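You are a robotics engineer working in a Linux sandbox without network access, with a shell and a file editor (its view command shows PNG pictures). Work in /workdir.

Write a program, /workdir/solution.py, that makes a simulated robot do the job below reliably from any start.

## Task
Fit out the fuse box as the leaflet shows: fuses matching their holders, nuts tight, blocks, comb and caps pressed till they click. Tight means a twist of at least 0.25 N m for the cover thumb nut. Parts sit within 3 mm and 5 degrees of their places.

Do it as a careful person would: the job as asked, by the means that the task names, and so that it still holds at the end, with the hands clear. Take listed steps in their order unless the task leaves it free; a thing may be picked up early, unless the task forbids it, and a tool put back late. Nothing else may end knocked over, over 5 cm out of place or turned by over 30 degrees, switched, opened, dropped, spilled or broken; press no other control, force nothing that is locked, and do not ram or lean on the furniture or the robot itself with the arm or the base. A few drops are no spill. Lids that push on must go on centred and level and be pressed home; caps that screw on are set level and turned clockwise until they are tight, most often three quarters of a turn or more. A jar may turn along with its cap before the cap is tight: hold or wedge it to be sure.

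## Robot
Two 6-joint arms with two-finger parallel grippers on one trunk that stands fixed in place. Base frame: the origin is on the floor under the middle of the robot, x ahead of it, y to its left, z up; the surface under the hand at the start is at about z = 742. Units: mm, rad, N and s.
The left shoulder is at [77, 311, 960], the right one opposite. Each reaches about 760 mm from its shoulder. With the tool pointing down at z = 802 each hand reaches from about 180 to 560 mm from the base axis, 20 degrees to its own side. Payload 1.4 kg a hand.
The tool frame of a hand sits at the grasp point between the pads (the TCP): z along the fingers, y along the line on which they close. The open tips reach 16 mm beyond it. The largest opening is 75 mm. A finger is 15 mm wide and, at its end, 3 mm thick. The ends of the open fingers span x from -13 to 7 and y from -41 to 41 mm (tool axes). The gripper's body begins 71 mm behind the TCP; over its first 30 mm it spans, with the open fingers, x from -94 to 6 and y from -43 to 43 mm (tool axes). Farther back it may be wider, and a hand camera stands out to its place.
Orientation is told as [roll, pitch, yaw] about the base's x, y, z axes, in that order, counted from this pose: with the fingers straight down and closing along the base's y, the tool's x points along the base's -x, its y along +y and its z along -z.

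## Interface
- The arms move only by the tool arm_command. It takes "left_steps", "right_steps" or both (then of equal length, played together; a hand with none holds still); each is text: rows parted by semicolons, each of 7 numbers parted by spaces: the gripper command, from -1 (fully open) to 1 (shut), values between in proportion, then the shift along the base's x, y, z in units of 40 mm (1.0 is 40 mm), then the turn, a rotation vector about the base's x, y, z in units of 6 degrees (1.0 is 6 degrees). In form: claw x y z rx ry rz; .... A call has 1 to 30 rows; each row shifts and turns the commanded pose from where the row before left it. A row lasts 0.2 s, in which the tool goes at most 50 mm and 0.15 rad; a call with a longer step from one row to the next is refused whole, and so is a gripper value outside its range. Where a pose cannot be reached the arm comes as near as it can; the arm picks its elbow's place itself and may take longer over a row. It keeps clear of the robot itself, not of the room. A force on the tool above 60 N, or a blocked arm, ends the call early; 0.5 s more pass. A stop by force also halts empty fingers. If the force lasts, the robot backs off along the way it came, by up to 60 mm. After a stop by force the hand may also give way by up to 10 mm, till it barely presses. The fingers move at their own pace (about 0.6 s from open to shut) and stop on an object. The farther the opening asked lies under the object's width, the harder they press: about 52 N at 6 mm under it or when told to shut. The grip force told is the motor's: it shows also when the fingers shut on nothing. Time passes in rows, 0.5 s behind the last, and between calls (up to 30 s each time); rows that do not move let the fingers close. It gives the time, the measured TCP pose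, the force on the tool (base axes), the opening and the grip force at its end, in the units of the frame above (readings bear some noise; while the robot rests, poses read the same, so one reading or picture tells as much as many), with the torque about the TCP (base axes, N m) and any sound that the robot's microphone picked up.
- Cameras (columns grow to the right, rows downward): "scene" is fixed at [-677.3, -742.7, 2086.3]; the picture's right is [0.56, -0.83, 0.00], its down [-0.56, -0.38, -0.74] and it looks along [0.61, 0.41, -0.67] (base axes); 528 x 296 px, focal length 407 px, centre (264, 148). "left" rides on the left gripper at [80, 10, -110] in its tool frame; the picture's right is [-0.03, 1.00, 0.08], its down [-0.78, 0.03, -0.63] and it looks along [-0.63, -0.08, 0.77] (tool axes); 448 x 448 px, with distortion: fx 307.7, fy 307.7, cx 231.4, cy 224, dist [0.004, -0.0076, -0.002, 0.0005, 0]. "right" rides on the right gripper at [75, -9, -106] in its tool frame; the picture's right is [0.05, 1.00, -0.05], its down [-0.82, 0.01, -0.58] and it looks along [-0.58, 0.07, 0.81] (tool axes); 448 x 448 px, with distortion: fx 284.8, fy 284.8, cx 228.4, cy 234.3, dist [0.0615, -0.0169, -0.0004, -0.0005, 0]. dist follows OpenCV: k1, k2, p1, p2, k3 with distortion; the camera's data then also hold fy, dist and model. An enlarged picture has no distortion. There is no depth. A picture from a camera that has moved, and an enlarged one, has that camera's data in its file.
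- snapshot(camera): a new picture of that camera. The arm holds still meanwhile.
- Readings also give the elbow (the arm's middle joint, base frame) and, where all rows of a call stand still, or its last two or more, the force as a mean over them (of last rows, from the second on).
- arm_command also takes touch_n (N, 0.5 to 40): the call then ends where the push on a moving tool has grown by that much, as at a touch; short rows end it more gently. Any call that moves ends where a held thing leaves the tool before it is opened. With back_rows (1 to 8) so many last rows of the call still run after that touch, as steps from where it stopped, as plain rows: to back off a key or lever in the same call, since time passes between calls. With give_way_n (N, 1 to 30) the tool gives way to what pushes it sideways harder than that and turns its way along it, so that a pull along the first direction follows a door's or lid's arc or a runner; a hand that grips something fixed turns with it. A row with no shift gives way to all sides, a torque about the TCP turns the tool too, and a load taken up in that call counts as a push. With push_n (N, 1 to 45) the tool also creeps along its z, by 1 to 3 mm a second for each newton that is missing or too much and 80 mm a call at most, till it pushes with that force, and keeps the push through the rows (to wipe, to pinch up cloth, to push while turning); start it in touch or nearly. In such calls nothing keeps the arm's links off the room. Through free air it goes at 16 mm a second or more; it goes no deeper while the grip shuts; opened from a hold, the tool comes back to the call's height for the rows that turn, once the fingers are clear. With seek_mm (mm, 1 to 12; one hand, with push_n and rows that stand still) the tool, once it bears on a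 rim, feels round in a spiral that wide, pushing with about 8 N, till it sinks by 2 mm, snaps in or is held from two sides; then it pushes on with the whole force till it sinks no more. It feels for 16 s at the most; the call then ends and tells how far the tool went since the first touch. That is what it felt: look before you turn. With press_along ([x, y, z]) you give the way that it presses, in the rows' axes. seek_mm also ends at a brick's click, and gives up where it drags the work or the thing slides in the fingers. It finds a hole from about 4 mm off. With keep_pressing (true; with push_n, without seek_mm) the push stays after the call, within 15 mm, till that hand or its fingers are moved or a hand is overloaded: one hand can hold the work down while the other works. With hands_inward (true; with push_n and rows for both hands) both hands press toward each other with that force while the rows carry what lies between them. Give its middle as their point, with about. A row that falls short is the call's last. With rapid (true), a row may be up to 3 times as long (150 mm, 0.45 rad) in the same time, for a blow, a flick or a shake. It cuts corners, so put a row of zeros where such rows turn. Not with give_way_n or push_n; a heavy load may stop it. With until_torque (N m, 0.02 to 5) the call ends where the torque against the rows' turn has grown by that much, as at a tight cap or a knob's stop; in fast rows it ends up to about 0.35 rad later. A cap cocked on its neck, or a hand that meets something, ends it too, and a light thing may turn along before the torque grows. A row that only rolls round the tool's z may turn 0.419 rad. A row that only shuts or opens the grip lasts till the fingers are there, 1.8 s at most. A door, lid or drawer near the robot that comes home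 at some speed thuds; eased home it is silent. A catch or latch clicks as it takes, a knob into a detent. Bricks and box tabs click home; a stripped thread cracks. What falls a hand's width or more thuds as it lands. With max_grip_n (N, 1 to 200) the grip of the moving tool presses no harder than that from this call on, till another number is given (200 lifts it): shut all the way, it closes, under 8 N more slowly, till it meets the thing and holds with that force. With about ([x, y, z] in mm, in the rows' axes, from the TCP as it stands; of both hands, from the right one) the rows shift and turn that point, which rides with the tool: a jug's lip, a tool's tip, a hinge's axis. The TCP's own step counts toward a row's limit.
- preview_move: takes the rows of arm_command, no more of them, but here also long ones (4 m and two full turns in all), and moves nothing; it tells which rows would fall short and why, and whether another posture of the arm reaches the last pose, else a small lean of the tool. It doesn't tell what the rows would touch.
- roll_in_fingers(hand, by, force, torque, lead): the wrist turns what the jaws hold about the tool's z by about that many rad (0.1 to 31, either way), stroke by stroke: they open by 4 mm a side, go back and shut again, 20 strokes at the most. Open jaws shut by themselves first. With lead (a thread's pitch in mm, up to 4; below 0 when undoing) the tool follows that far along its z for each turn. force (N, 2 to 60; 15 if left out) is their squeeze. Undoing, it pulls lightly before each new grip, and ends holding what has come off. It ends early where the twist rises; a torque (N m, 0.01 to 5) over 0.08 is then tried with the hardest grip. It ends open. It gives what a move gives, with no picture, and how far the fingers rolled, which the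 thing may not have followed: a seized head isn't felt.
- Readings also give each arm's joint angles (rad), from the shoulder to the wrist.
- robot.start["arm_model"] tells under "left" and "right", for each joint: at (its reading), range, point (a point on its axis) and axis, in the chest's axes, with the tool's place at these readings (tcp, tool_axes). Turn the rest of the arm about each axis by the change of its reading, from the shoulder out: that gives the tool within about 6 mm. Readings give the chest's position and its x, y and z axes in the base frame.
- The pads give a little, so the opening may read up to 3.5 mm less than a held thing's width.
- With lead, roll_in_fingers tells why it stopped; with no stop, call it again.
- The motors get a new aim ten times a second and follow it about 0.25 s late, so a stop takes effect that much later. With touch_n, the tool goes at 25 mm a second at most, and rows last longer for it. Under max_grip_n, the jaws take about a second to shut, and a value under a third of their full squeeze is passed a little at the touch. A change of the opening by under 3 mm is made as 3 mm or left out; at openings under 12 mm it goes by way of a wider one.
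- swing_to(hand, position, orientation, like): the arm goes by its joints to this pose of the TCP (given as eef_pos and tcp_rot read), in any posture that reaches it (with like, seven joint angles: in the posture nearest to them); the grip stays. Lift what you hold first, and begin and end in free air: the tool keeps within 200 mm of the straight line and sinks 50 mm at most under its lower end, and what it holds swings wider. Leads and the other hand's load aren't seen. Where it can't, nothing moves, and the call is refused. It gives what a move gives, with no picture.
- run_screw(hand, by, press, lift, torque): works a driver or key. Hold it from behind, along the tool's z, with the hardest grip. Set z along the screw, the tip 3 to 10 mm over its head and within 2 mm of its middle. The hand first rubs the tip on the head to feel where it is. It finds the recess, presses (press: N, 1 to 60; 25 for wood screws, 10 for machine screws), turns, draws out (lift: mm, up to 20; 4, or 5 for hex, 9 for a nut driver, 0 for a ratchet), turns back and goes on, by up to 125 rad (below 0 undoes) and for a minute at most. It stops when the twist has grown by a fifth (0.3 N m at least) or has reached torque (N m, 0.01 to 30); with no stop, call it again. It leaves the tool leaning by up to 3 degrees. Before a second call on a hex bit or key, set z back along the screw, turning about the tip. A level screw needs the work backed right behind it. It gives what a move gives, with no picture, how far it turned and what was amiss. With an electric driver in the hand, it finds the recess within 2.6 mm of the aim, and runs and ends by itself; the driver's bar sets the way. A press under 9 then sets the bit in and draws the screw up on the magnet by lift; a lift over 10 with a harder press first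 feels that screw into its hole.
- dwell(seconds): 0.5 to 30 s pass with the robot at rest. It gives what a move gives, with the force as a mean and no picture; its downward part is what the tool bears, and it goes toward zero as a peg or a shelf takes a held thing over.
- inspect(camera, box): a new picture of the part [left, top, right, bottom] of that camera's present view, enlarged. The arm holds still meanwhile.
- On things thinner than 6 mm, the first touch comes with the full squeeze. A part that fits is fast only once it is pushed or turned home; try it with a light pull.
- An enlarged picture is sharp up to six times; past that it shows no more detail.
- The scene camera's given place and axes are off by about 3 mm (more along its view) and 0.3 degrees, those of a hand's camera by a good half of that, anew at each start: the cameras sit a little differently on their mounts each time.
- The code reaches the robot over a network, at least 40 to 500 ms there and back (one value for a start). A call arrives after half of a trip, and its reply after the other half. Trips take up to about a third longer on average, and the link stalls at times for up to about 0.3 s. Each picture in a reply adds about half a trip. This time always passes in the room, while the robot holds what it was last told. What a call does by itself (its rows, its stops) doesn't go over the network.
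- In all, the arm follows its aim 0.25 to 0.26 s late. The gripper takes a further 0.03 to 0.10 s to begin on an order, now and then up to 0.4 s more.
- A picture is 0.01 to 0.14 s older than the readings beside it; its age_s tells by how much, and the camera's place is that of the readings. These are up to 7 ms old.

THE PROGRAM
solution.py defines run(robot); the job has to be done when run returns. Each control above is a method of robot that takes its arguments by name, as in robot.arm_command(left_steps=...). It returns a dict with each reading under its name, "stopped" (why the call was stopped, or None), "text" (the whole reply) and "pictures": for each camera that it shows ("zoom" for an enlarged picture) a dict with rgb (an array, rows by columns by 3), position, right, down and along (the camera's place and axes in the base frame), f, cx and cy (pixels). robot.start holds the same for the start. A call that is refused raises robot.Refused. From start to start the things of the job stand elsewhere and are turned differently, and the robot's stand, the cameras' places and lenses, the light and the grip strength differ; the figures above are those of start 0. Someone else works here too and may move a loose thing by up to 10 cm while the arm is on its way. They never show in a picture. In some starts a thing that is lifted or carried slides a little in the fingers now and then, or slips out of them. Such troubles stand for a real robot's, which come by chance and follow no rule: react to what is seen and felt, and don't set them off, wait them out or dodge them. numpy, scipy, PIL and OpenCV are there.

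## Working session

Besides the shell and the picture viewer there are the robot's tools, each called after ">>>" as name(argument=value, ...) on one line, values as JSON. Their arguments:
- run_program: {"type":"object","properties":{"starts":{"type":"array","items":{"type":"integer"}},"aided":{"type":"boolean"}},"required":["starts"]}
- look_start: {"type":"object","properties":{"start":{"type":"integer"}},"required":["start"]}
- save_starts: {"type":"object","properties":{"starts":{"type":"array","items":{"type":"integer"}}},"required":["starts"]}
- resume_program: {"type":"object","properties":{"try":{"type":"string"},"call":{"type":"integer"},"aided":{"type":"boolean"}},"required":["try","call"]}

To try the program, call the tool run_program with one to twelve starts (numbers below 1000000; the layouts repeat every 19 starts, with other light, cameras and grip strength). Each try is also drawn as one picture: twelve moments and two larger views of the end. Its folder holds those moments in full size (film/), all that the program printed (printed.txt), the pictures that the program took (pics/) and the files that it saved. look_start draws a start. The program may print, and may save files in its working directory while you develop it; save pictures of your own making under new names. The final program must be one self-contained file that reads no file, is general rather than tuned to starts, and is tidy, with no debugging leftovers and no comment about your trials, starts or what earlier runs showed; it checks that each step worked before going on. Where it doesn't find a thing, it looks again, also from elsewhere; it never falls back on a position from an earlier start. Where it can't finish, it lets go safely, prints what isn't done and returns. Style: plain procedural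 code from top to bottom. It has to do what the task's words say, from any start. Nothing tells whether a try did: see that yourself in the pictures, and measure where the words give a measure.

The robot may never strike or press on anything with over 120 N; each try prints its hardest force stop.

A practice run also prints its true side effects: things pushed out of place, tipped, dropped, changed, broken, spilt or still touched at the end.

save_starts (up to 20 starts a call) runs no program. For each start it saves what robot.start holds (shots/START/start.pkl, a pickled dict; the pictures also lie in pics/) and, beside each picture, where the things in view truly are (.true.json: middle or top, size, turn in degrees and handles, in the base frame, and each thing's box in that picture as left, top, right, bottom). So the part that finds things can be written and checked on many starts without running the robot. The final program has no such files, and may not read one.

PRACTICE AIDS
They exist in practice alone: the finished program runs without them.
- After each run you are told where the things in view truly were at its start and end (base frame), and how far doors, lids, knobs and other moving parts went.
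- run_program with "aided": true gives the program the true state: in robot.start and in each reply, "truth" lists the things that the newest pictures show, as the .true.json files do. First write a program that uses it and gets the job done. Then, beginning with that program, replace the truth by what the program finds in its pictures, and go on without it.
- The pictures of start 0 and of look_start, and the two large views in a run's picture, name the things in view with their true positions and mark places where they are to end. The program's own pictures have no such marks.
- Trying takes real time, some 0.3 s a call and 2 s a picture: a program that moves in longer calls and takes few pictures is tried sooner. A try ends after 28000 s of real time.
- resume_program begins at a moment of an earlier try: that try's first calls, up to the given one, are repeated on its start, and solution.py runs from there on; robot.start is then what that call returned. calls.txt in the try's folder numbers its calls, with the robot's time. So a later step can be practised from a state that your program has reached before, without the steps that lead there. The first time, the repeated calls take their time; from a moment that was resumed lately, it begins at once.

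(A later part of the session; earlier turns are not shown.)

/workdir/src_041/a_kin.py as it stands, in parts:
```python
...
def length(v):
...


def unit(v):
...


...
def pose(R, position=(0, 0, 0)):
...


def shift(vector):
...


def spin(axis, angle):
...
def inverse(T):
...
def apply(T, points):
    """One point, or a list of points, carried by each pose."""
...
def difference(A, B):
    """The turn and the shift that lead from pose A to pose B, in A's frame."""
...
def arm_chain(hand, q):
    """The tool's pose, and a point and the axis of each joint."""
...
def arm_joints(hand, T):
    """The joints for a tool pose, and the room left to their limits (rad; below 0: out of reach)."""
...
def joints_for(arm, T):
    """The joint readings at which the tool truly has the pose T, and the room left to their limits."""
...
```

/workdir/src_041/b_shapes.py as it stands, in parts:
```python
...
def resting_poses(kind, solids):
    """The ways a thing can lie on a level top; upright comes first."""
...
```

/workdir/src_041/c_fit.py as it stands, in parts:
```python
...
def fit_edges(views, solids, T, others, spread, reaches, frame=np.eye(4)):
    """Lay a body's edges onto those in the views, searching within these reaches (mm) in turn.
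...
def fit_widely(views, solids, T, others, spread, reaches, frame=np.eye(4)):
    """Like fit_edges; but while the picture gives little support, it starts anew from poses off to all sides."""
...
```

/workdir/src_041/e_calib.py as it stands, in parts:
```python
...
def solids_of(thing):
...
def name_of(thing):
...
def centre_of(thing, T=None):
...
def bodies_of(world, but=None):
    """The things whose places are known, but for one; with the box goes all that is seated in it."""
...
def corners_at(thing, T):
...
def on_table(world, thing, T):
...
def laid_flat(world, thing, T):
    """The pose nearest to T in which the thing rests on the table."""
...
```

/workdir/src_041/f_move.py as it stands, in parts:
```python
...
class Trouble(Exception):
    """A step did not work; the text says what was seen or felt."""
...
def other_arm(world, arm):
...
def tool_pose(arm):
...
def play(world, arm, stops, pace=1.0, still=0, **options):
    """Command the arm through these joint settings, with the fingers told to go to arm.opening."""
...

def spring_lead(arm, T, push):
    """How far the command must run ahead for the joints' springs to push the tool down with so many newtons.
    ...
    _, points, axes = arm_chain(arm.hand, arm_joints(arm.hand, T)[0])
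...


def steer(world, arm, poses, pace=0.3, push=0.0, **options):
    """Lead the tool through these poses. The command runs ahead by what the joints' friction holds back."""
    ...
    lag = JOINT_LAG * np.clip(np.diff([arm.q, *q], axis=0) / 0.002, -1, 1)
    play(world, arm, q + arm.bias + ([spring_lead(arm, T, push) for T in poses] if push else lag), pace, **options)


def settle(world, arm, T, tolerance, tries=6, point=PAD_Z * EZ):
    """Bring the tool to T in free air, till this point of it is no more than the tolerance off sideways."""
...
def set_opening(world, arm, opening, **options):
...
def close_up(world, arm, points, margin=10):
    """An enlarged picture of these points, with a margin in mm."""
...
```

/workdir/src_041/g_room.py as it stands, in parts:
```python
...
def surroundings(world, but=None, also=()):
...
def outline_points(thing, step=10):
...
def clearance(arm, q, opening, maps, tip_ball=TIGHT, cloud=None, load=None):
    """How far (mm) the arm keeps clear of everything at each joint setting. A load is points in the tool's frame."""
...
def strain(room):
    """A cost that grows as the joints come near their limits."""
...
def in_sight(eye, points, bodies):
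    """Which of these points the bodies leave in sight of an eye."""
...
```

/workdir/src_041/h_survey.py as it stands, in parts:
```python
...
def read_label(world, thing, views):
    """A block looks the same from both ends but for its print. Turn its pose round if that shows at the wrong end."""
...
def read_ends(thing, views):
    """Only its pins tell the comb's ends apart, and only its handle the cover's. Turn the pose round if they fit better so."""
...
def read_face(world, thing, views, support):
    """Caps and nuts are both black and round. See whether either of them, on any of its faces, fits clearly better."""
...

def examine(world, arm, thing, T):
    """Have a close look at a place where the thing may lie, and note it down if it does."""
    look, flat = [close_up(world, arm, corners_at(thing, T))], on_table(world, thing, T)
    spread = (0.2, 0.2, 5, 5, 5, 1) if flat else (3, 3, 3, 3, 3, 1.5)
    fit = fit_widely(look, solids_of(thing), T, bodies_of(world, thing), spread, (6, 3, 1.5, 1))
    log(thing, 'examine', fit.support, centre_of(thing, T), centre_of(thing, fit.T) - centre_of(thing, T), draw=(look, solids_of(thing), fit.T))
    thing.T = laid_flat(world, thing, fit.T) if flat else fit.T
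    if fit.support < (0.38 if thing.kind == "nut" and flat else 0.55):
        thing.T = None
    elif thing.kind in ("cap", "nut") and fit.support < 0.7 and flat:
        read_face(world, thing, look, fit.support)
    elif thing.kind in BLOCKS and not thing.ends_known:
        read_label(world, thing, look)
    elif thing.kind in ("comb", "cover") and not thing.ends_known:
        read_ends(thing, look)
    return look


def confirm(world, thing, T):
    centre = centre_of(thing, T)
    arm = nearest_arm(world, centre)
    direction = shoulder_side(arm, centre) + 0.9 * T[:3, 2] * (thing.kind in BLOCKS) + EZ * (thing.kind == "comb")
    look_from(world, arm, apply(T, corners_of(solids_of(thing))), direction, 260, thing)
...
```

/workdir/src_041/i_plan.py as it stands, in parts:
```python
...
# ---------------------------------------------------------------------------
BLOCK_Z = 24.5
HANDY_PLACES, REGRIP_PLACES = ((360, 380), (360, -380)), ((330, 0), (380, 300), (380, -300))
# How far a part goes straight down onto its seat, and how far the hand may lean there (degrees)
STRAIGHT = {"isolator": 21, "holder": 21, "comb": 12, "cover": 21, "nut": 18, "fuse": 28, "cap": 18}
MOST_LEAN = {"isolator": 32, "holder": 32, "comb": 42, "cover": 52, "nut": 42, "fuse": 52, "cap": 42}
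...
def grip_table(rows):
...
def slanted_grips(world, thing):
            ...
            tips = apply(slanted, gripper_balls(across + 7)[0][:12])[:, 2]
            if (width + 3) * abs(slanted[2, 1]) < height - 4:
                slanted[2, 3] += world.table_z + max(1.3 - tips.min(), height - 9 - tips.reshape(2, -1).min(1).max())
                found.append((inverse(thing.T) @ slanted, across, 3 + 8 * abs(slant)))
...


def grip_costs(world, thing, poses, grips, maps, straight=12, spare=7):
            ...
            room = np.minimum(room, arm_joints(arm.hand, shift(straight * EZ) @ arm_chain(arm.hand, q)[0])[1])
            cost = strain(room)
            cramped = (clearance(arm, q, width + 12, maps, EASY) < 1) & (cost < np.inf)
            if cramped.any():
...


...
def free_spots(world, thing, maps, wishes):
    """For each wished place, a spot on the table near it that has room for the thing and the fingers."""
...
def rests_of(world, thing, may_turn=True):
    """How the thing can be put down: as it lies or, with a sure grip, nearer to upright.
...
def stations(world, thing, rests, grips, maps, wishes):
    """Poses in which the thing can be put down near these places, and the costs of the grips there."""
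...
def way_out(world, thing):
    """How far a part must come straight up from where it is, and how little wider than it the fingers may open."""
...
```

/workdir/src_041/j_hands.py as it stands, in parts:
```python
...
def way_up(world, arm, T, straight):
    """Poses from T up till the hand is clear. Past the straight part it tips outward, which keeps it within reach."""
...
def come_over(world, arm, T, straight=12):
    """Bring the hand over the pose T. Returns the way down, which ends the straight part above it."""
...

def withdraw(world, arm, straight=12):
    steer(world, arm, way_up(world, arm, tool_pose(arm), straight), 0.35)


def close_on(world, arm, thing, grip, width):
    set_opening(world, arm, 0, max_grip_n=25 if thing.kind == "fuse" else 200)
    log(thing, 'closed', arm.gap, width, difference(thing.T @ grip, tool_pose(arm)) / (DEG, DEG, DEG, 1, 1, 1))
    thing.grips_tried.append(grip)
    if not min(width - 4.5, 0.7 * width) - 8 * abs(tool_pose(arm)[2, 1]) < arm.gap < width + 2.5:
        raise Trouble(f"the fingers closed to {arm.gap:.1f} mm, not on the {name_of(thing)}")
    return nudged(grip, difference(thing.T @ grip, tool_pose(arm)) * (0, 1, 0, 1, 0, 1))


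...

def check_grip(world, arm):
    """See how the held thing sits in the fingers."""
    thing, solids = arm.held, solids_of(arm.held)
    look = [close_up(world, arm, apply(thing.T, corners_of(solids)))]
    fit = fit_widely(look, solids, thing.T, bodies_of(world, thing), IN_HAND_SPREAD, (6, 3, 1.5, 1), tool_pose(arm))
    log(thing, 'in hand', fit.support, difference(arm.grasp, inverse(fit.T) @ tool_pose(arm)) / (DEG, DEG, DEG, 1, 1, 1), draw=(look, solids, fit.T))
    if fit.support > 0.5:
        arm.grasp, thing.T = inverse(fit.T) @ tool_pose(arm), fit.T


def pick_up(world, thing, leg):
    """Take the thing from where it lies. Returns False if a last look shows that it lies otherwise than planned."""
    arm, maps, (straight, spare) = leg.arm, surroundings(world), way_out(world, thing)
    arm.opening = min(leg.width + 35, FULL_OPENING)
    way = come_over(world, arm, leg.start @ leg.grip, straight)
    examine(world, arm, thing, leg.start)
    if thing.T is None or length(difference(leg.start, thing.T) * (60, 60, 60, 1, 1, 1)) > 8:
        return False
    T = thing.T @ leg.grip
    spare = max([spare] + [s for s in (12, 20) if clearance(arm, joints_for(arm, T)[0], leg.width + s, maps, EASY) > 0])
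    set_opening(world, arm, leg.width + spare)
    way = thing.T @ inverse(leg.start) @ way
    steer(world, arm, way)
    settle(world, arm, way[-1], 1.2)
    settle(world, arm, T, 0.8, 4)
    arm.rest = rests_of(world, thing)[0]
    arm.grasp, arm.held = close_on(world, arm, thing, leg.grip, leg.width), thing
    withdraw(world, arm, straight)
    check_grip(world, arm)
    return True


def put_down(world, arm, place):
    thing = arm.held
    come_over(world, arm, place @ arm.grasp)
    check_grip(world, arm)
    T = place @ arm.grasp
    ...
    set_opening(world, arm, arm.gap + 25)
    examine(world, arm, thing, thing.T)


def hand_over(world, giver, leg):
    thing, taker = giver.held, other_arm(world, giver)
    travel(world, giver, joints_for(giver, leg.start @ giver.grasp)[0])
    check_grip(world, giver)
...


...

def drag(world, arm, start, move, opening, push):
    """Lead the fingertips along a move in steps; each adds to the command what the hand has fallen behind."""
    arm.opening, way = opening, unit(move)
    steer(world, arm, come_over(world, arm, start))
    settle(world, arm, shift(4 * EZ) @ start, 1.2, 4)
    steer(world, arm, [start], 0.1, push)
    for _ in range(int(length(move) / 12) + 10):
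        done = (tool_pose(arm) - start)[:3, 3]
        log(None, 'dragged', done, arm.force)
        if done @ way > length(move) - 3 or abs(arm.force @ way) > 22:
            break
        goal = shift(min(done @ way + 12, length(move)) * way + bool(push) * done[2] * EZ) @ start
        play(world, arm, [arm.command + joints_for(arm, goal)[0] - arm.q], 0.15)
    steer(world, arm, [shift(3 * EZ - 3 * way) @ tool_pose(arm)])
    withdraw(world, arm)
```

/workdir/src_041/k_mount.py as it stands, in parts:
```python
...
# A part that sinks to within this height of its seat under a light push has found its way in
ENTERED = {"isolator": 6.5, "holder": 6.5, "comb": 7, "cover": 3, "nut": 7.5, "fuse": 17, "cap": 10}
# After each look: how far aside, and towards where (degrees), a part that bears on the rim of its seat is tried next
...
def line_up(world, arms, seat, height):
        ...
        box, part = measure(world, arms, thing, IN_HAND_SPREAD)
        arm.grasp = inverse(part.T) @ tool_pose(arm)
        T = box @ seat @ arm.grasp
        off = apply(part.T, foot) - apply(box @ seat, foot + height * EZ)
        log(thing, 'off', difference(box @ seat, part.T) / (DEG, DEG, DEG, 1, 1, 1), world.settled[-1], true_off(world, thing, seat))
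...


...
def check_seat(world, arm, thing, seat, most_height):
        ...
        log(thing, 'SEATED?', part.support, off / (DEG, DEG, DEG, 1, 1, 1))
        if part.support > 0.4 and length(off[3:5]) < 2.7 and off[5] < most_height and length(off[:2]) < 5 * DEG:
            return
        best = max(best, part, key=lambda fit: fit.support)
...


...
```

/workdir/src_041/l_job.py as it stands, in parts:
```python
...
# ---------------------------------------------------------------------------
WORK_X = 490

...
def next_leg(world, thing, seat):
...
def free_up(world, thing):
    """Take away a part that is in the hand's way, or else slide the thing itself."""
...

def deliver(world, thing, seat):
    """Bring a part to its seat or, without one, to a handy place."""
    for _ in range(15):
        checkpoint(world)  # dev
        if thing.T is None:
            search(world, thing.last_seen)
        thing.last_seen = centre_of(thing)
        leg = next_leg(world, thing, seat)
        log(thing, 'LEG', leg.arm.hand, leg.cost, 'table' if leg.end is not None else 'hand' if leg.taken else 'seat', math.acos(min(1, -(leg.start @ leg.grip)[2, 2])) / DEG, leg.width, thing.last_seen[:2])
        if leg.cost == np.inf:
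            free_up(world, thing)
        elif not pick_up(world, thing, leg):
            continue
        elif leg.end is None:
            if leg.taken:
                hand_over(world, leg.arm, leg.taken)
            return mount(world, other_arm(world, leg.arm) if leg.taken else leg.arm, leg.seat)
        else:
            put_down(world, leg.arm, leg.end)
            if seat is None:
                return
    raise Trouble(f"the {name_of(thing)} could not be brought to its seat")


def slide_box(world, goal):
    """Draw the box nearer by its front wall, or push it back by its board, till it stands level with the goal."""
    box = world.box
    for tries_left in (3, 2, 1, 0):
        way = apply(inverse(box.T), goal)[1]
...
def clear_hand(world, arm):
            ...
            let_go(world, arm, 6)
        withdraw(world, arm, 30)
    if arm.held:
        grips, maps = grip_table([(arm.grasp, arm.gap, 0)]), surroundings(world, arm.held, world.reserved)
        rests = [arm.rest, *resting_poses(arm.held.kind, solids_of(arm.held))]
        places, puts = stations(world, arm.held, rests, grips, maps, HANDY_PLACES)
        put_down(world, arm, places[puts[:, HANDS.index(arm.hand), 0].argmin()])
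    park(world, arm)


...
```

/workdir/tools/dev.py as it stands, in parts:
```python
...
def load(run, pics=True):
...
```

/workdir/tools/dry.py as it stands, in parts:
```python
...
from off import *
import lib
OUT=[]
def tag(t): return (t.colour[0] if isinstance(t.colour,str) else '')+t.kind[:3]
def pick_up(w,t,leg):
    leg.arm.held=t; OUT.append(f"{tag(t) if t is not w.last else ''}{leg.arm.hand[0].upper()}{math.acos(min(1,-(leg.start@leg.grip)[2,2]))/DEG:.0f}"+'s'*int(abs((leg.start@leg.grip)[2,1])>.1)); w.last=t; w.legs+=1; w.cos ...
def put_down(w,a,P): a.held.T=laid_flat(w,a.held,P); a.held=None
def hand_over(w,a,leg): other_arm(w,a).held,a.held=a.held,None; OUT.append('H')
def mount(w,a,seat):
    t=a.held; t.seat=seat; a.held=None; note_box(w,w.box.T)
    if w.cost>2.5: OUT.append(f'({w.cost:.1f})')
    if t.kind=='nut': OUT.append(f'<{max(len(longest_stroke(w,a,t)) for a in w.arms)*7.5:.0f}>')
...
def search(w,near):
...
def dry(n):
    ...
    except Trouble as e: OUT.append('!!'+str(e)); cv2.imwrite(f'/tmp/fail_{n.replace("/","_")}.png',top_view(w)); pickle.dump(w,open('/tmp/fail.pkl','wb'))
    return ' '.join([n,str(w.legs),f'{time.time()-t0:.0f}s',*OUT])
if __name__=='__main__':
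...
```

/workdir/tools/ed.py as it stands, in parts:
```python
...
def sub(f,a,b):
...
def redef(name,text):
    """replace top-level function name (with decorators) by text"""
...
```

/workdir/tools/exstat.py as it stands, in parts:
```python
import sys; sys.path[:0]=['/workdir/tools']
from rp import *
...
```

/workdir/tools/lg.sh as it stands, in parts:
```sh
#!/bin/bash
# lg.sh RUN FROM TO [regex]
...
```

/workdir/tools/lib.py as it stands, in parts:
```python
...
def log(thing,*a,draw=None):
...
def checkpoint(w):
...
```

```bash
cd /workdir
cat > /tmp/e1.py <<'E'
import sys; sys.path[:0]=['/workdir/tools']
from ed import *
# ---- moving
redef('spring_lead','''
def spring_leads(arm, T):
    """How far the joints' commands must run ahead per newton that the pads exert, and how far that turns the command."""
    _, points, axes = arm_chain(arm.hand, arm_joints(arm.hand, T)[0])
    leads = 1e-3 * np.cross(axes, apply(T, PAD_Z * EZ) - points) / JOINT_STIFFNESS[:, None]
    return leads, axes.T @ leads


def push_lead(arm, T, push):
    """The lead for a push down. It slants a little where the command would else turn so far that the arm counts as blocked."""
    leads, turns = spring_leads(arm, T)
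    excess = max(push - 28 * DEG / length(turns[:, 2]), 0) * turns[:, 2]
    return leads @ np.append(np.linalg.pinv(turns[:, :2]) @ excess, -push)
''')
sub('f_','[spring_lead(arm, T, push) for','[push_lead(arm, T, push) for')
# ---- planning
sub('i_','''            cost = strain(room)
''','''            cost = strain(room) + 30 * np.maximum(STRETCHED - q[:, 2], 0) ** 2
''')
sub('i_','''BLOCK_Z = 24.5
''','''BLOCK_Z = 24.5
# With the elbow bent less than this (rad), the readings tell the hand's place only roughly
STRETCHED = 0.95
''')
sub('i_','''            if (width + 3) * abs(slanted[2, 1]) < height - 4:
''','''            if 1.3 + (across + 7 + width) / 2 * abs(slanted[2, 1]) < 0.65 * height:
''')
# ---- hands
redef('withdraw','''
def withdraw(world, arm, straight=12):
    way = way_up(world, arm, tool_pose(arm), straight)[1:]
    if len(way):
        steer(world, arm, way, 0.35)
''')
sub('j_','''    if not min(width - 4.5, 0.7 * width) - 8 * abs(tool_pose(arm)[2, 1]) < arm.gap < width + 2.5:
''','''    if not np.clip((0.7 - abs(tool_pose(arm)[2, 1])) * width, 2, max(width - 4.5, 2)) < arm.gap < width + 2.5:
        thing.ends_known = False
''')
redef('check_grip','''
def check_grip(world, arm):
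    """See how the held thing sits in the fingers; it may have tipped or swung between them."""
    thing, solids, others = arm.held, solids_of(arm.held), bodies_of(world, arm.held)
    look, pads = [close_up(world, arm, corners_at(thing, thing.T), 15)], tool_pose(arm) @ shift(PAD_Z * EZ)
    best = fit_widely(look, solids, thing.T, others, IN_HAND_SPREAD, (6, 3, 1.5, 1), pads)
    for angle, axis in itertools.product((12, -12, 22, -22, 32, -32), (EX, EY)):
        if best.support < 0.55:
            swung = pads @ spin(axis, angle * DEG) @ inverse(pads) @ thing.T
            fit = fit_edges(look, solids, swung, others, IN_HAND_SPREAD, (6, 3, 1.5, 1), pads)
            best = fit if fit.support > best.support + 0.1 else best
    log(thing, 'in hand', best.support, difference(arm.grasp, inverse(best.T) @ tool_pose(arm)) / (DEG, DEG, DEG, 1, 1, 1), draw=(look, solids, best.T))
    if best.support > 0.5:
        arm.grasp, thing.T = inverse(best.T) @ tool_pose(arm), best.T
''')
redef('pick_up','''
def pick_up(world, thing, leg):
    """Take the thing from where it lies. Returns False if a last look shows that it lies otherwise than planned."""
    arm, maps, (straight, spare) = leg.arm, surroundings(world), way_out(world, thing)
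    arm.opening = min(leg.width + 35, FULL_OPENING)
    way = come_over(world, arm, leg.start @ leg.grip, straight)
    examine(world, arm, thing, leg.start)
    if thing.T is None or length(difference(leg.start, thing.T) * (60, 60, 60, 1, 1, 1)) > 8:
        return False
    q, way = joints_for(arm, thing.T @ leg.grip)[0], thing.T @ inverse(leg.start) @ way
    spare = max([spare] + [s for s in (12, 20) if clearance(arm, q, leg.width + s, maps, EASY) > 0])
    set_opening(world, arm, leg.width + spare)
    steer(world, arm, way)
    settle(world, arm, way[-1], 1.2)
    if q[2] < STRETCHED:
        look = [close_up(world, arm, corners_at(thing, thing.T), 15)]
        fit = fit_edges(look, solids_of(thing), thing.T, bodies_of(world, thing), (0.5, 0.5, 1, 4, 4, 2), (6, 3, 1.5, 1))
        log(thing, 'again', q[2], fit.support, centre_of(thing, fit.T) - centre_of(thing), draw=(look, solids_of(thing), fit.T))
        thing.T = fit.T if fit.support > 0.55 else thing.T
    settle(world, arm, thing.T @ leg.grip, 0.8, 4)
    arm.rest = rests_of(world, thing)[0]
    arm.grasp, arm.held = close_on(world, arm, thing, leg.grip, leg.width), thing
    withdraw(world, arm, straight)
    check_grip(world, arm)
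    return True
''')
sub('j_','''def hand_over(world''','''def put_aside(world, arm):
    """Put down what the hand holds, however it holds it: in a way that it can rest or, failing that, as it hangs."""
    thing, k, maps = arm.held, HANDS.index(arm.hand), surroundings(world, arm.held, world.reserved)
    rests = [arm.rest, *resting_poses(thing.kind, solids_of(thing))]
    places, puts = stations(world, thing, rests, grip_table([(arm.grasp, arm.gap, 0)]), maps, HANDY_PLACES)
    hanging = pose(TOOL_DOWN, free_spots(world, thing, maps, HANDY_PLACES)[k]) @ inverse(arm.grasp)
    hanging[2, 3] += max(world.table_z - corners_at(thing, hanging)[:, 2].min(), 20)
    put_down(world, arm, places[puts[:, k].argmin()] if puts[:, k].min() < np.inf else hanging)


def hand_over(world''')
redef('drag','''
def drag(world, arm, start, move, opening, push):
    """Lead the fingertips along a move in steps, with a level force that grows for as long as they fall behind."""
    arm.opening, way, force, goal = opening, unit(move), -push * EZ, start
    steer(world, arm, come_over(world, arm, start))
    settle(world, arm, shift(4 * EZ) @ start, 1.2, 4)
    steer(world, arm, [start], 0.1, push)
    for _ in range(int(length(move) / 12) + 12):
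        done, behind = (apply(a, PAD_Z * EZ) - apply(b, PAD_Z * EZ) for a, b in ((tool_pose(arm), start), (goal, tool_pose(arm))))
        force = force + 0.2 * behind * (1, 1, not push)
        log(None, 'dragged', done, force, arm.force)
        if done @ way > length(move) - 3 or length(force) > 24:
            break
        goal = shift(min(done @ way + 12, length(move)) * way) @ start
        play(world, arm, [joints_for(arm, goal)[0] + arm.bias + spring_leads(arm, goal)[0] @ force], 0.2)
    steer(world, arm, [shift(3 * EZ - 3 * way) @ tool_pose(arm)])
    withdraw(world, arm)
''')
# ---- looking
redef('examine','''
def examine(world, arm, thing, T):
    """Have a close look at a place where the thing may lie, flat or else propped up, and note it down if it does."""
    look, solids, others = [close_up(world, arm, corners_at(thing, T))], solids_of(thing), bodies_of(world, thing)
    flat, least = on_table(world, thing, T), {"fuse": 0.38, "comb": 0.48, "nut": 0.5}.get(thing.kind, 0.55)
    if flat:
        fit = fit_widely(look, solids, laid_flat(world, thing, T), others, (0.2, 0.2, 5, 5, 5, 1), (6, 3, 1.5, 1))
    if not flat or 0.25 < fit.support < least:
        fit, flat, least = fit_widely(look, solids, T, others, (4, 4, 3, 3, 3, 2), (6, 3, 1.5, 1)), False, 0.55 + 0.12 * flat
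    shown = in_sight(look[0].camera[:3, 3], apply(fit.T, outline_points(thing)), others).mean()
    log(thing, 'examine', fit.support, centre_of(thing, T), centre_of(thing, fit.T) - centre_of(thing, T), shown, 'flat' if flat else 'free', draw=(look, solids, fit.T))
    thing.T = laid_flat(world, thing, fit.T) if flat else fit.T
    if fit.support < least + max(0.6 - shown, 0) * (thing.kind != "fuse"):
        thing.T = None
    elif thing.kind in ("cap", "nut") and fit.support < 0.7 and flat:
        read_face(world, thing, look, fit.support)
    elif thing.kind in BLOCKS and not thing.ends_known:
        read_label(world, thing, look)
    elif thing.kind in ("comb", "cover") and not thing.ends_known:
        read_ends(thing, look)
    return look
''')
# ---- mounting
sub('k_','"fuse": 17,','"fuse": 8,')
sub('k_','''        arm.grasp = inverse(part.T) @ tool_pose(arm)
        T = box @ seat @ arm.grasp
''','''        part.T = part.T if part.support > 0.48 else thing.T
        arm.grasp = inverse(part.T) @ tool_pose(arm)
        T = box @ seat @ arm.grasp
''')
sub('k_','''        if part.support > 0.4 and length(off[3:5]) < 2.7 and off[5] < most_height and length(off[:2]) < 5 * DEG:
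''','''        square = length(off[3:5]) < 2.7 and off[5] < most_height and length(off[:2]) < 5 * DEG
        if square and part.support > (0.68 if thing.kind == "fuse" else 0.4):
''')
# ---- job
redef('deliver','''
def deliver(world, thing, seat):
    """Bring a part to its seat or, without one, to a handy place."""
    if any(arm.held for arm in world.arms):
        raise Trouble("a hand is not free")
    for _ in range(15):
        checkpoint(world)  # dev
        for lost in (t for t in world.things if t.T is None):
            search(world, lost.last_seen)
        thing.last_seen = centre_of(thing)
        leg = next_leg(world, thing, seat)
        log(thing, 'LEG', leg.arm.hand, leg.cost, 'table' if leg.end is not None else 'hand' if leg.taken else 'seat', math.acos(min(1, -(leg.start @ leg.grip)[2, 2])) / DEG, leg.width, thing.last_seen[:2])
        if leg.cost == np.inf:
            free_up(world, thing)
        elif not pick_up(world, thing, leg):
            continue
        elif length(difference(leg.grip, leg.arm.grasp)[:2]) > 12 * DEG:
            put_aside(world, leg.arm)
        elif leg.end is None:
            if leg.taken:
                hand_over(world, leg.arm, leg.taken)
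            return mount(world, other_arm(world, leg.arm) if leg.taken else leg.arm, leg.seat)
        else:
            put_down(world, leg.arm, leg.end)
        if seat is None and leg.cost < np.inf:
            return search(world, thing.last_seen)
    raise Trouble(f"the {name_of(thing)} could not be brought to its seat")
''')
sub('l_','''        grips, maps = grip_table([(arm.grasp, arm.gap, 0)]), surroundings(world, arm.held, world.reserved)
        rests = [arm.rest, *resting_poses(arm.held.kind, solids_of(arm.held))]
        places, puts = stations(world, arm.held, rests, grips, maps, HANDY_PLACES)
        put_down(world, arm, places[puts[:, HANDS.index(arm.hand), 0].argmin()])
''','''        put_aside(world, arm)
''')
sub('j_','''    examine(world, arm, thing, thing.T)


def put_aside''','''    examine(world, arm, thing, thing.T)
    if thing.T is not None and thing.kind in BLOCKS and not thing.ends_known:
        confirm(world, thing, thing.T)


def put_aside''')
sub('/workdir/tools/dry.py','''    if w.cost>2.5''','''    OUT.append(f'e{100*joints_for(a,t.T@w.grip)[0][2]:.0f}/{math.acos(min(1,-(t.T@w.grip)[2,2]))/DEG:.0f}')
    if w.cost>2.5''')
sub('/workdir/tools/dry.py',"w.cost=leg.cost; return True","w.cost=leg.cost; w.grip=(leg.taken or leg).grip; leg.arm.grasp=leg.grip; e=joints_for(leg.arm,leg.start@leg.grip)[0][2]; OUT[-1]+=f'!{100*e:.0f}'*int(e<.75); return True")
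E
python3 /tmp/e1.py && for s in 209 212 213 214 218 227; do ls runs/041_start$s/ck*.pkl | sort -V | head -1; done | tee /tmp/ck41.txt; sed -i 's/^WORK_X = 490/WORK_X = 450/' src/l_job.py; time python3 tools/dry.py $(head -4 /tmp/ck41.txt)
```

```text
runs/041_start209/ck195.pkl
runs/041_start212/ck195.pkl
runs/041_start213/ck199.pkl
runs/041_start214/ck269.pkl
runs/041_start218/ck197.pkl
runs/041_start227/ck203.pkl
runs/041_start209/ck195.pkl 30 14s capR0 yholL5 capR0 gfusL0 DRAG[-99.   5.]10z29 comL38s!61 isoL10 e100/10 bholL30 R5 L15 e96/15 rholL0 L35 L20 e96/20 gholL30 L30 R15 e170/15 yholL0 L35 L25 e81/25 comL35 H e107/15 (5.2) covR0 e124/0 nutR5 e94/5 <232> nutR0 e151/0 <248> bfusR0 e113/0 rfusL10 e92/10 gfusL20 e94/20 yfusL20 e98/20 capR0 e112/0 capR0 e122/0 capR0 e130/0 capR0 e138/0 DRAG[99. -5.]35z7multiprocessing.pool.RemoteTraceback: 
"""
Traceback (most recent call last):
  File "/workdir/tools/dry.py", line 26, in dry
    try: lib.do_job(w)
         ~~~~~~~~~~^^^
  File "/workdir/src/l_job.py", line 185, in do_job
    persist(world, fit_part, thing, seat)
    ~~~~~~~^^^^^^^^^^^^^^^^^^^^^^^^^^^^^^
  File "/workdir/tools/dry.py", line 23, in <lambda>
    vars(lib).update(pick_up=pick_up,put_down=put_down,hand_over=hand_over,mount=mount,drag=drag,find_box=nop,search=search,checkpoint=nop,log=nop,clear_hands=nop,persist=lambda w,s,*a:s(w,*a))
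                                                                                                                                                                                         ~^^^^^^
  File "/workdir/src/l_job.py", line 136, in fit_part
    look_from(world, arm, [centre], (-0.6, 0.5 * SIDE[arm.hand], 1), 220, thing)
    ~~~~~~~~~^^^^^^^^^^^^^^^^^^^^^^^^^^^^^^^^^^^^^^^^^^^^^^^^^^^^^^^^^^^^^^^^^^^
  File "/workdir/src/g_room.py", line 189, in look_from
    travel(world, arm, viewpoint(world, arm, np.array(points), lambda d: 2 * length(d - unit(direction)), distance, but, **posture))
    ~~~~~~^^^^^^^^^^^^^^^^^^^^^^^^^^^^^^^^^^^^^^^^^^^^^^^^^^^^^^^^^^^^^^^^^^^^^^^^^^^^^^^^^^^^^^^^^^^^^^^^^^^^^^^^^^^^^^^^^^^^^^^^^^
  File "/workdir/src/g_room.py", line 137, in travel
    play(world, arm, stops, 0.7 if arm.held else 1.0, 2)
    ~~~~^^^^^^^^^^^^^^^^^^^^^^^^^^^^^^^^^^^^^^^^^^^^^^^^
  File "/workdir/src/f_move.py", line 61, in play
    reply = world.robot.arm_command(**{arm.hand + "_steps": text}, **options)
            ^^^^^^^^^^^^^^^^^^^^^^^
AttributeError: 'NoneType' object has no attribute 'arm_command'
"""

The above exception was the direct cause of the following exception:

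Traceback (most recent call last):
  File "/workdir/tools/dry.py", line 31, in <module>
    for r in multiprocessing.Pool(2).imap(dry,sys.argv[1:]): print(r,flush=True)
             ~~~~~~~~~~~~~~~~~~~~~~~~~~~~^^^^^^^^^^^^^^^^^^
AttributeError: 'NoneType' object has no attribute 'arm_command'

real	0m14.125s
user	0m26.677s
sys	0m0.867s
```

```bash
cd /workdir && sed -i 's/^def put_down(w,a,P): a.held.T=laid_flat(w,a.held,P); a.held=None/def put_down(w,a,P): a.held.T=laid_flat(w,a.held,P); a.held.last_seen=centre_of(a.held); a.held=None/' tools/dry.py && python3 - <<'E'
import sys; sys.path[:0]=['/workdir/tools']
from ed import *
sub('/workdir/tools/dry.py',"""    return ' '.join([n,str(w.legs),f'{time.time()-t0:.0f}s',*OUT])""","""    if not os.environ.get('ALL'):
        name='';o=[]
        for s in OUT:
            m=re.match(r'([a-z]+)[LR]\\d',s); name=m[1] if m else name
            if re.search(r'DRAG|!|\\ds|^\\(|^e[1-8]\\d/|<[\\d]{1,2}>|<1[0-3]',s): o.append(s if m or 'DRAG' in s else name+':'+s)
        OUT[:]=o
    return ' '.join([n[-13:].split('/')[0],str(w.home[:2,3].round()),str(w.legs),*OUT])""")
sub('/workdir/tools/dry.py',"import lib\n","import lib,re\n")
E
(cat v/cks.txt; head -5 /tmp/ck41.txt) > v/cks2.txt; for f in $(cat v/cks2.txt); do s=${f#*start}; echo -n "$(( ${s%/*} % 19 )) "; done; echo; time python3 tools/dry.py $(cat v/cks2.txt) L6 L8
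```

```text
1 2 7 13 14 15 16 17 10 11 12 0 3 4 5 9 
191 [534.  78.] 29 DRAG[-88.   0.]5z30 yholL38s comL38s com:(5.8) nut:e85/35 DRAG[88. -0.]35z8
192 [512. 121.] 22 DRAG[-66.  -5.]0z28 com:e73/40 com:(7.9) DRAG[66.  5.]35z7
197 [504. -38.] 27 DRAG[-57.  26.]5z26 comL51s ghol:e86/10 yhol:e87/15 com:(5.6) cap:e89/10 DRAG[ 57. -26.]10z7
203 [510.  65.] 28 DRAG[-64.   2.]5z27 comL42s!58 com:(6.1) DRAG[64. -2.]35z7
204 [505. -41.] 27 DRAG[-59.   4.]5z28 comL47s com:(5.3) gfus:e85/20 DRAG[59. -4.]35z7
205 [523.  27.] 25 DRAG[-77.   7.]10z28 comR42s yhol:e87/10 com:(4.9) cap:e87/20 DRAG[77. -7.]35z7
206 [512.  98.] 26 DRAG[-65. -15.]5z27 com:e79/40 com:(7.3) nut:e84/30 DRAG[65. 15.]40z7
207 [ 573. -102.] 32 DRAG[-127.   30.]10z26 DRAG[-126.   42.]65z21 DRAG[-46.   0.]60z14 ghol:e82/30 com:(5.4) gfus:e78/15 DRAG[127. -30.]40z7
200 [492. -42.] 24 DRAG[-46.  -2.]5z26 comL42s com:(4.9) DRAG[46.  2.]40z7
201 [504. -18.] 30 DRAG[-58.  -4.]5z26 comL15s yholL52s bhol:e89/10 com:(4.9) covR15!64 DRAG[58.  4.]40z7
202 [530.  -5.] 27 DRAG[-84.  -5.]10z29 capR54s!68 com:(7.3) nut:e87/15 capR50!49 DRAG[84.  5.]35z7
209 [545. -47.] 30 DRAG[-99.   5.]10z29 comL38s!61 yhol:e81/25 com:(5.2) DRAG[99. -5.]35z7
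212 [594. 133.] 24 DRAG[-148.  -21.]15z29 DRAG[-66. -22.]50z16 capR52s!42 ghol:!!the green holder could not be brought to its seat
213 [581. -34.] 25 DRAG[-135.   24.]20z27 DRAG[-26.   0.]60z18 rhol:e88/10 ghol:e89/15 com:e89/10 com:(5.7) rfusL60!63 DRAG[135. -24.]40z7
214 [594.  20.] 35 DRAG[-148.    3.]20z28 DRAG[-63. 125.]50z10 comL51s com:(5.5) bfusL60!59 DRAG[148.  -3.]35z7
218 [582.  26.] 23 DRAG[-136.   -2.]20z29 DRAG[-86. -21.]55z16 comL51s bhol:!!the blue holder could not be brought to its seat
L6 [551.  56.] 31 DRAG[-105.   -6.]10z28 bhol:e85/20 yhol:e74/5 com:e88/30 com:(5.9) yfus:e89/5 DRAG[105.   6.]35z7
L8 [528.  -9.] 30 DRAG[-82.  26.]15z26 isoL52s com:e89/10 com:(5.6) nut:e78/25 rfusL50!64 DRAG[ 82. -26.]15z7
real	2m2.196s
user	3m55.176s
sys	0m5.067s
```

```bash
cd /workdir && sed -i 's/a.held.last_seen=centre_of(a.held); a.held=None/a.held.last_seen=centre_of(a.held); a.held.ends_known=True; a.held=None/' tools/dry.py && python3 tools/dry.py runs/041_start212/ck195.pkl runs/041_start218/ck197.pkl; cat ck.txt
```

```text
212 [594. 133.] 30 DRAG[-148.  -21.]15z29 DRAG[-66. -22.]50z16 capR52s!42 com:(4.9) covR30!68 cov:(3.3) cap:e86/30 DRAG[148.  21.]35z7
218 [582.  26.] 33 DRAG[-136.   -2.]20z29 DRAG[-86. -21.]55z16 comL51s com:(5.1) DRAG[136.   2.]35z7
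-
```

>>> run_program(starts=[237,246], aided=true)

```text
start 237: the program ran to its end; ended at 2055 s after 1198 calls; force stops 0; side effects: none; picture: runs/042_start237/film.png
truly, at the start (base frame, mm): blue cartridge fuse middle [446.0, 204.0, 757.0], turned -54.0 degrees; red cartridge fuse middle [718.0, 394.0, 757.0], turned -163.0 degrees; green cartridge fuse middle [465.0, 340.0, 757.0], turned -19.0 degrees; yellow cartridge fuse middle [572.0, 266.0, 757.0], turned 43.0 degrees; fuse box cover middle [597.0, -255.0, 761.0], turned -102.0 degrees; blue fuse holder middle [386.0, 376.0, 748.0], turned -2.0 degrees; fuse cap middle [415.0, -99.0, 748.0], turned 169.0 degrees; red fuse holder middle [401.0, -8.0, 748.0], turned -14.0 degrees; fuse cap middle [580.0, -397.0, 748.0], turned 165.0 degrees; green fuse holder middle [484.0, 238.0, 748.0], turned 26.0 degrees; fuse cap middle [629.0, -475.0, 748.0], turned -167.0 degrees; yellow fuse holder middle [534.0, 549.0, 748.0], turned 73.0 degrees; fuse cap middle [529.0, -446.0, 748.0], turned -32.0 degrees; isolator block middle [370.0, 160.0, 756.0], turned 15.0 degrees; busbar comb middle [772.0, 296.0, 742.0], turned -37.0 degrees; cover thumb nut middle [740.0, -73.0, 744.0], turned 41.0 degrees
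truly, at the end (base frame, mm): blue cartridge fuse middle [446.0, 204.0, 757.0], turned -54.0 degrees; red cartridge fuse middle [718.0, 394.0, 757.0], turned -163.0 degrees; green cartridge fuse middle [465.0, 340.0, 757.0], turned -19.0 degrees; yellow cartridge fuse middle [572.0, 266.0, 757.0], turned 43.0 degrees; fuse box cover middle [597.0, -255.0, 761.0], turned -102.0 degrees; blue fuse holder middle [386.0, 376.0, 748.0], turned -2.0 degrees; fuse cap middle [360.0, -380.0, 748.0], turned 104.0 degrees; red fuse holder middle [323.0, 521.0, 748.0], turned 106.0 degrees; green fuse holder middle [484.0, 238.0, 748.0], turned 26.0 degrees; yellow fuse holder middle [534.0, 549.0, 748.0], turned 73.0 degrees; isolator block middle [264.0, 400.0, 756.0], turned 35.0 degrees; busbar comb middle [772.0, 296.0, 742.0], turned -37.0 degrees; cover thumb nut middle [665.0, -37.0, 744.0], turned -63.0 degrees
1198 6

start 246: the program ran to its end; ended at 2566 s after 1515 calls; force stops 0; side effects: none; picture: runs/042_start246/film.png
truly, at the start (base frame, mm): red cartridge fuse middle [660.0, -214.0, 748.0], turned 111.0 degrees; green cartridge fuse middle [762.0, 298.0, 748.0], turned 129.0 degrees; fuse box cover middle [673.0, -403.0, 752.0], turned -112.0 degrees; blue fuse holder middle [487.0, 155.0, 741.0], turned -69.0 degrees; fuse cap middle [394.0, -479.0, 740.0], turned -56.0 degrees; red fuse holder middle [394.0, 19.0, 741.0], turned 169.0 degrees; green fuse holder middle [509.0, 64.0, 756.0], turned 79.0 degrees; yellow fuse holder middle [362.0, 207.0, 741.0], turned 115.0 degrees; fuse cap middle [460.0, -519.0, 740.0], turned 123.0 degrees; isolator block middle [436.0, 329.0, 760.0], turned 78.0 degrees; busbar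 comb middle [491.0, 444.0, 735.0], turned 37.0 degrees; cover thumb nut middle [236.0, -457.0, 737.0], turned -157.0 degrees; cover thumb nut middle [441.0, -315.0, 737.0], turned 93.0 degrees; fuse box base middle [553.0, -96.0, 773.0], turned -91.0 degrees; fuse rack middle [655.0, 197.0, 740.0], turned -144.0 degrees
truly, at the end (base frame, mm): red cartridge fuse middle [551.0, -107.0, 801.0], turned 17.0 degrees; green cartridge fuse middle [551.0, -128.0, 801.0], turned 65.0 degrees; fuse box cover middle [553.0, -101.0, 795.0], turned -92.0 degrees; blue fuse holder middle [553.0, -86.0, 780.0], turned -92.0 degrees; fuse cap middle [550.0, -150.0, 816.0], turned -161.0 degrees; red fuse holder middle [551.0, -107.0, 780.0], turned -92.0 degrees; fuse cap middle [553.0, -86.0, 816.0], turned -28.0 degrees; green fuse holder middle [551.0, -128.0, 780.0], turned -92.0 degrees; fuse cap middle [551.0, -107.0, 816.0], turned -150.0 degrees; yellow fuse holder middle [550.0, -149.0, 780.0], turned -92.0 degrees; fuse cap middle [551.0, -128.0, 816.0], turned 11.0 degrees; isolator block middle [554.0, -58.0, 784.0], turned -93.0 degrees; busbar comb middle [587.0, -105.0, 787.0], turned -93.0 degrees; cover thumb nut middle [555.0, -19.0, 810.0], turned 14.0 degrees; cover thumb nut middle [549.0, -182.0, 810.0], turned -84.0 degrees
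1515 0
```

```bash
cd /workdir; tools/lg.sh 042_start237 0 9999 'LEG|DONE|MISS|TROU|SLIDE|DRAG|closed|again|>>|nut exam' | cut -c1-150 | awk '$3!="examine" || $4>.35' | head -40; echo; tools/lg.sh 042_start246 0 9999 'MISS|TROU|SLIDE|DRAG|again|twists|SEATED' | cut -c1-120 | tail -32
```

```text
158 nut examine .67 [385 -164 744] [1.2 1.7 0.3] 1.0 flat #16
170 nut examine .58 [733 -59 744] [5.1 -14.0 0.4] .38 flat #19
178 nut examine .54 [732 -56 749] [4.2 -15.5 0.1] .57 flat #23
180 nut examine .57 [733 -59 744] [5.2 -14.2 0.6] .39 flat #24
188 nut examine .60 [733 -59 744] [6.2 -15.6 0.6] .34 flat #25
198 nut examine .61 [733 -59 744] [5.3 -13.8 0.6] .38 flat #30
238 nut examine .46 [404 32 744] [-1.0 -2.2 -0.4] .18 free #41
246 nut examine .45 [404 32 744] [-1.4 -2.3 -0.4] .15 free #44
248 nut examine .62 [424 19.6 749] [-2.9 1.3 -1.9] .96 free #45
255 nut examine .40 [404 32 744] [-1.6 -3.6 0.2] .15 free #46
263 nut examine .48 [404 32 744] [-1.4 -2.2 -0.4] .15 free #49
265 nut examine .62 [424 19.6 749] [-3.0 0.6 -1.9] .95 free #50
284 nut examine .64 [591 -126 749] [-0.1 -6.5 -1.4] 1.0 free #55
296 nut examine .74 [731 -59 744] [7.5 -11.6 0.8] .34 flat #58
332 nut examine .40 [608 -143 744] [-1.1 -12.6 -0.2] .08 free #70
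374 nut examine .56 [567 -120 749] [-2.1 3.8 1.8] .98 free #82
391 nut examine .40 [515 240 744] [-12.0 -5.7 0.2] .12 free #87
397 nut examine .42 [505 211 744] [-14.7 -5.8 -0.3] .09 free #90
407 nut examine .36 [505 211 744] [-14.2 -5.6 -0.2] .10 free #92
412 nut examine .52 [406 -46 749] [5.2 5.0 3.6] .82 free #94
425 nut examine .93 [399 154 744] [-14.5 -3.4 0.0] .11 flat #97
433 nut examine .63 [401 50 749] [-0.5 -1.0 1.2] 1.0 free #100
437 nut examine .99 [379 124 744] [-15.7 0.8 -0.0] .10 flat #102
449 nut examine .55 [401 50 749] [0.1 -0.1 0.0] 1.0 flat #105
487 isol LEG left 2.1 table .00 46.1 [372 158] 
493 isol closed 46.1 46.1 [-0.0 0.1 0.1 0.3 0.1 -0.2] 
508 rhold LEG left 2.1 table 5.0 46.1 [402 -9.5] 
518 rhold closed 46.1 46.1 [-0.2 -0.1 -0.2 0.4 -0.0 2.7] 
532 nut LEG right .86 table 45.0 25.7 [404 49] 
573 nut examine .46 [501 202 748] [-5.7 -1.6 -0.7] .04 free #126
575 nut examine .56 [496 144 748] [3.9 -1.7 0.8] .05 free #127
640 nut examine .66 [567 48 782] [-2.3 -2.7 6.0] 1.0 free #151
640 nut LEG right 1.3 table 62.7 25.7 [565 45] 
730 nut examine .54 [733 -61 748] [4.3 -16.0 0.8] .33 flat #177
785 nut examine .52 [566 160 754] [2.0 -19.8 0.1] .24 flat #194
787 nut examine .51 [554 158 775] [-2.5 8.8 2.0] 1.0 free #195
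817 nut examine .64 [516 215 754] [-4.5 -2.6 -1.0] .84 free #206
886 nut examine .55 [737 -94 748] [0.5 17.5 0.5] .32 flat #231
888 nut examine .38 [735 -92 754] [-0.7 12.8 0.5] .53 free #232
915 nut examine .38 [397 348 748] [-14.9 -1.4 -0.3] .08 free #240

243 box SLIDE -102.9 ('right', array([ 0.17, -0.  , -0.98])) 
736 cove SEATED? .89 [-0.2 0.2 0.3 0.9 0.1 1.8] 
782 nut SEATED? .64 [0.7 2.6 -0.2 -1.5 0.2 2.1] 
797 nut twists .00 [5.0 6.0 6.0] T[-0.5 -0.3 5.0]0 
807 nut twists .65 [5.0 2.0 3.0] T[-0.5 -0.3 4.0]0 
816 nut twists 1.3 [6.0 6.0 7.0] T[-0.5 -0.3 4.0]0 
825 nut twists 1.9 [5.0 2.0 4.0] T[-0.5 -0.3 3.0]0 
834 nut twists 2.6 [3.0 7.0 4.0] T[-0.5 -0.3 3.0]0 
844 nut twists 3.2 [5.0 3.0 4.0] T[-0.5 -0.3 2.0]0 
853 nut twists 3.9 [1.0 10.0 3.0] T[-0.5 -0.3 2.0]0 
862 nut twists 4.5 [4.0 8.0 3.0] T[-0.5 -0.3 1.0]0 
872 nut twists 5.2 [3.0 9.0 40] T[-0.5 -0.3 1.0]0 
881 nut twists 5.8 [-2.0 44 68] T[-0.5 -0.3 1.0]0 
886 nut SEATED? .54 [-0.9 -0.9 0.0 0.3 -0.9 -0.9] 
932 nut SEATED? .63 [-0.4 1.6 -0.2 -0.3 -0.2 4.4] 
943 nut twists .00 [3.0 5.0 5.0] T[-0.5 0.3 5.0]0 
951 nut twists .69 [6.0 2.0 7.0] T[-0.5 0.3 4.0]0 
957 nut twists 1.4 [2.0 7.0 19.0] T[-0.5 0.3 4.0]0 
995 nut twists 2.1 [-3.0 0.0 -2.0 4.0 5.0 -3.0 1.0 3.0 4.0 6.0 2.0 4.0 3.0 5.0 4.0 2.0 5.0 1.0 4.0 7.0 11.0 5.0 9.0 6.0 
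1004 nut twists 2.7 [8.0 5.0 6.0] T[-0.5 0.3 3.0]0 
1013 nut twists 3.4 [2.0 6.0 1.0] T[-0.5 0.3 3.0]0 
1021 nut twists 4.1 [8.0 2.0 3.0] T[-0.5 0.3 2.0]0 
1029 nut twists 4.8 [0.0 6.0 5.0] T[-0.5 0.3 1.0]0 
1038 nut twists 5.5 [1.0 5.0 33] T[-0.5 0.3 1.0]0 
1049 nut twists 6.2 [14.0 27.0 26.0 45 41 59] T[-0.5 0.3 1.0]0 
1054 nut SEATED? .58 [-0.1 3.3 -1.3 -1.6 -0.1 -1.7] 
1093 bfuse SEATED? .96 [-0.2 -1.5 -0.1 -0.2 -0.4 0.8] 
1168 rfuse SEATED? .96 [-1.3 -0.7 0.1 -0.8 -0.9 2.1] 
1176 gfuse again .86 .77 [-0.2 -2.0 -0.5] #125
1233 gfuse SEATED? .97 [-0.1 -0.8 -0.1 -0.3 -0.6 0.9] 
1302 yfuse SEATED? .82 [0.2 -0.6 0.2 -0.2 -0.1 -0.1] 
1482 box SLIDE 99.4 ('left', array([ 0.64, -0.03, -0.77])) 
```

```bash
cd /workdir && python3 tools/fm.py 400 042_237:19,58,105,55,151,45; python3 - <<'E'
import sys; sys.path[:0]=['/workdir/tools']
from rp import *
for f in ('runs/042_start237/ck487.pkl','runs/041_start218/ck197.pkl'):
    w=pickle.load(open(f,'rb')); print(w.leaflet.T[:3,3],math.degrees(math.atan2(w.leaflet.T[1,0],w.leaflet.T[0,0])),apply(inverse(w.leaflet.T),(738,-74,745)))
E
```

```text
[788.   16.  736.3] -6.000000000000001 [-40.32 -94.73   8.7 ]
[788.    16.   737.45] -6.000000000000001 [-40.32 -94.73   7.55]
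```

View /tmp/a.png

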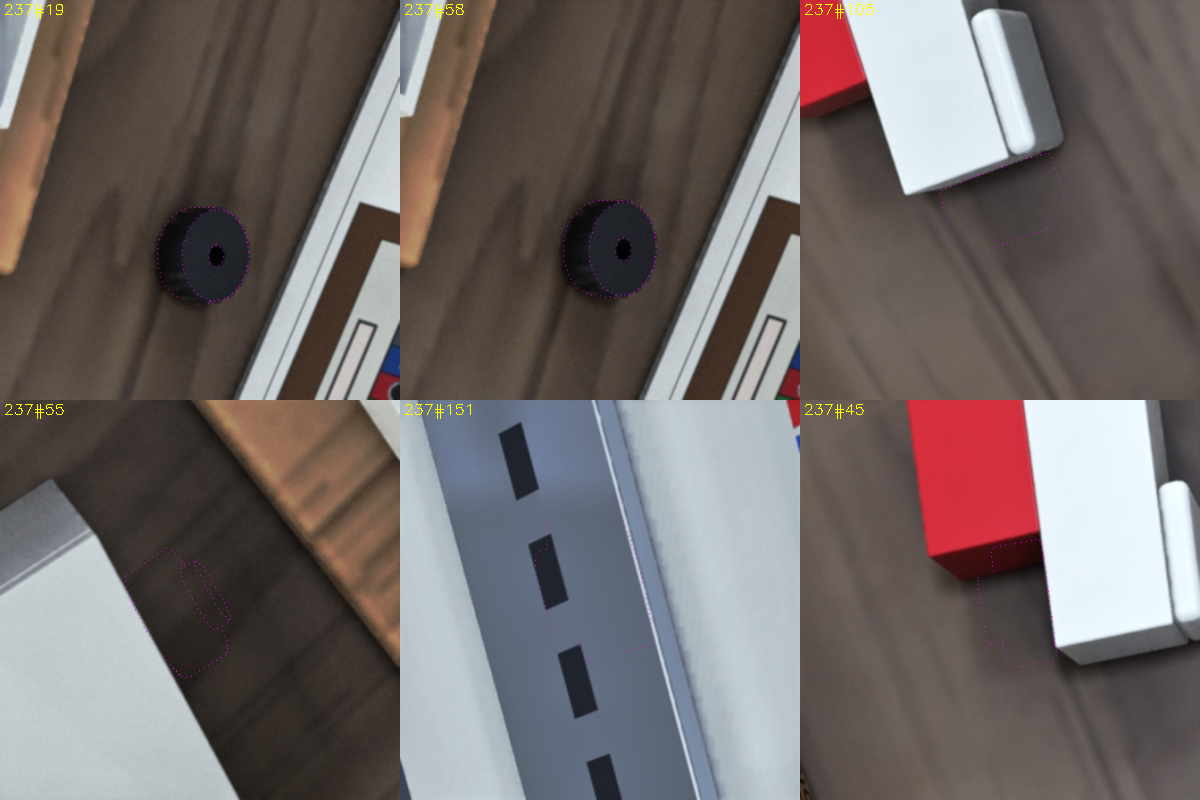

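```bash
cd /workdir && python3 - <<'E'
import sys; sys.path[:0]=['/workdir/tools']
from rp import *
w=pickle.load(open('runs/042_start237/ck487.pkl','rb'))
for t in w.things:
    if t.kind in('cap','nut','rack','box','cover'): print(t.kind,centre_of(t).round())
E
tools/lg.sh 042_start237 0 172 'cap|nut' | cut -c1-120
```

```text
box [580.  23. 788.]
cover [ 595. -257.  765.]
rack [647. 295. 747.]
cap [ 527. -447.  752.]
cap [ 415. -100.  752.]
cap [ 577. -398.  752.]
cap [735. -76. 751.]
nut [ 386. -163.  748.]
nut [404.  49. 754.]
150 cap examine .93 [527 -448 747] [-1.1 1.6 -0.5] 1.0 flat #12
152 cap examine .97 [413 -100 747] [3.2 0.9 -0.7] 1.0 flat #13
154 cap examine .90 [578 -398 747] [1.6 0.2 -0.3] 1.0 flat #14
156 cap examine .58 [738 -76 747] [1.4 0.7 0.1] 1.0 flat #15
156 cap rather cap .00 .79 
158 nut examine .67 [385 -164 744] [1.2 1.7 0.3] 1.0 flat #16
160 nut examine .03 [164 -338 744] [-1.9 3.8 0.0] 1.0 flat #17
163 nut examine .30 [342 194 744] [-4.1 -3.1 -0.3] .29 free #18
170 nut examine .58 [733 -59 744] [5.1 -14.0 0.4] .38 flat #19
172 nut examine .09 [507 -265 744] [-1.5 2.1 -0.1] 1.0 flat #20
```

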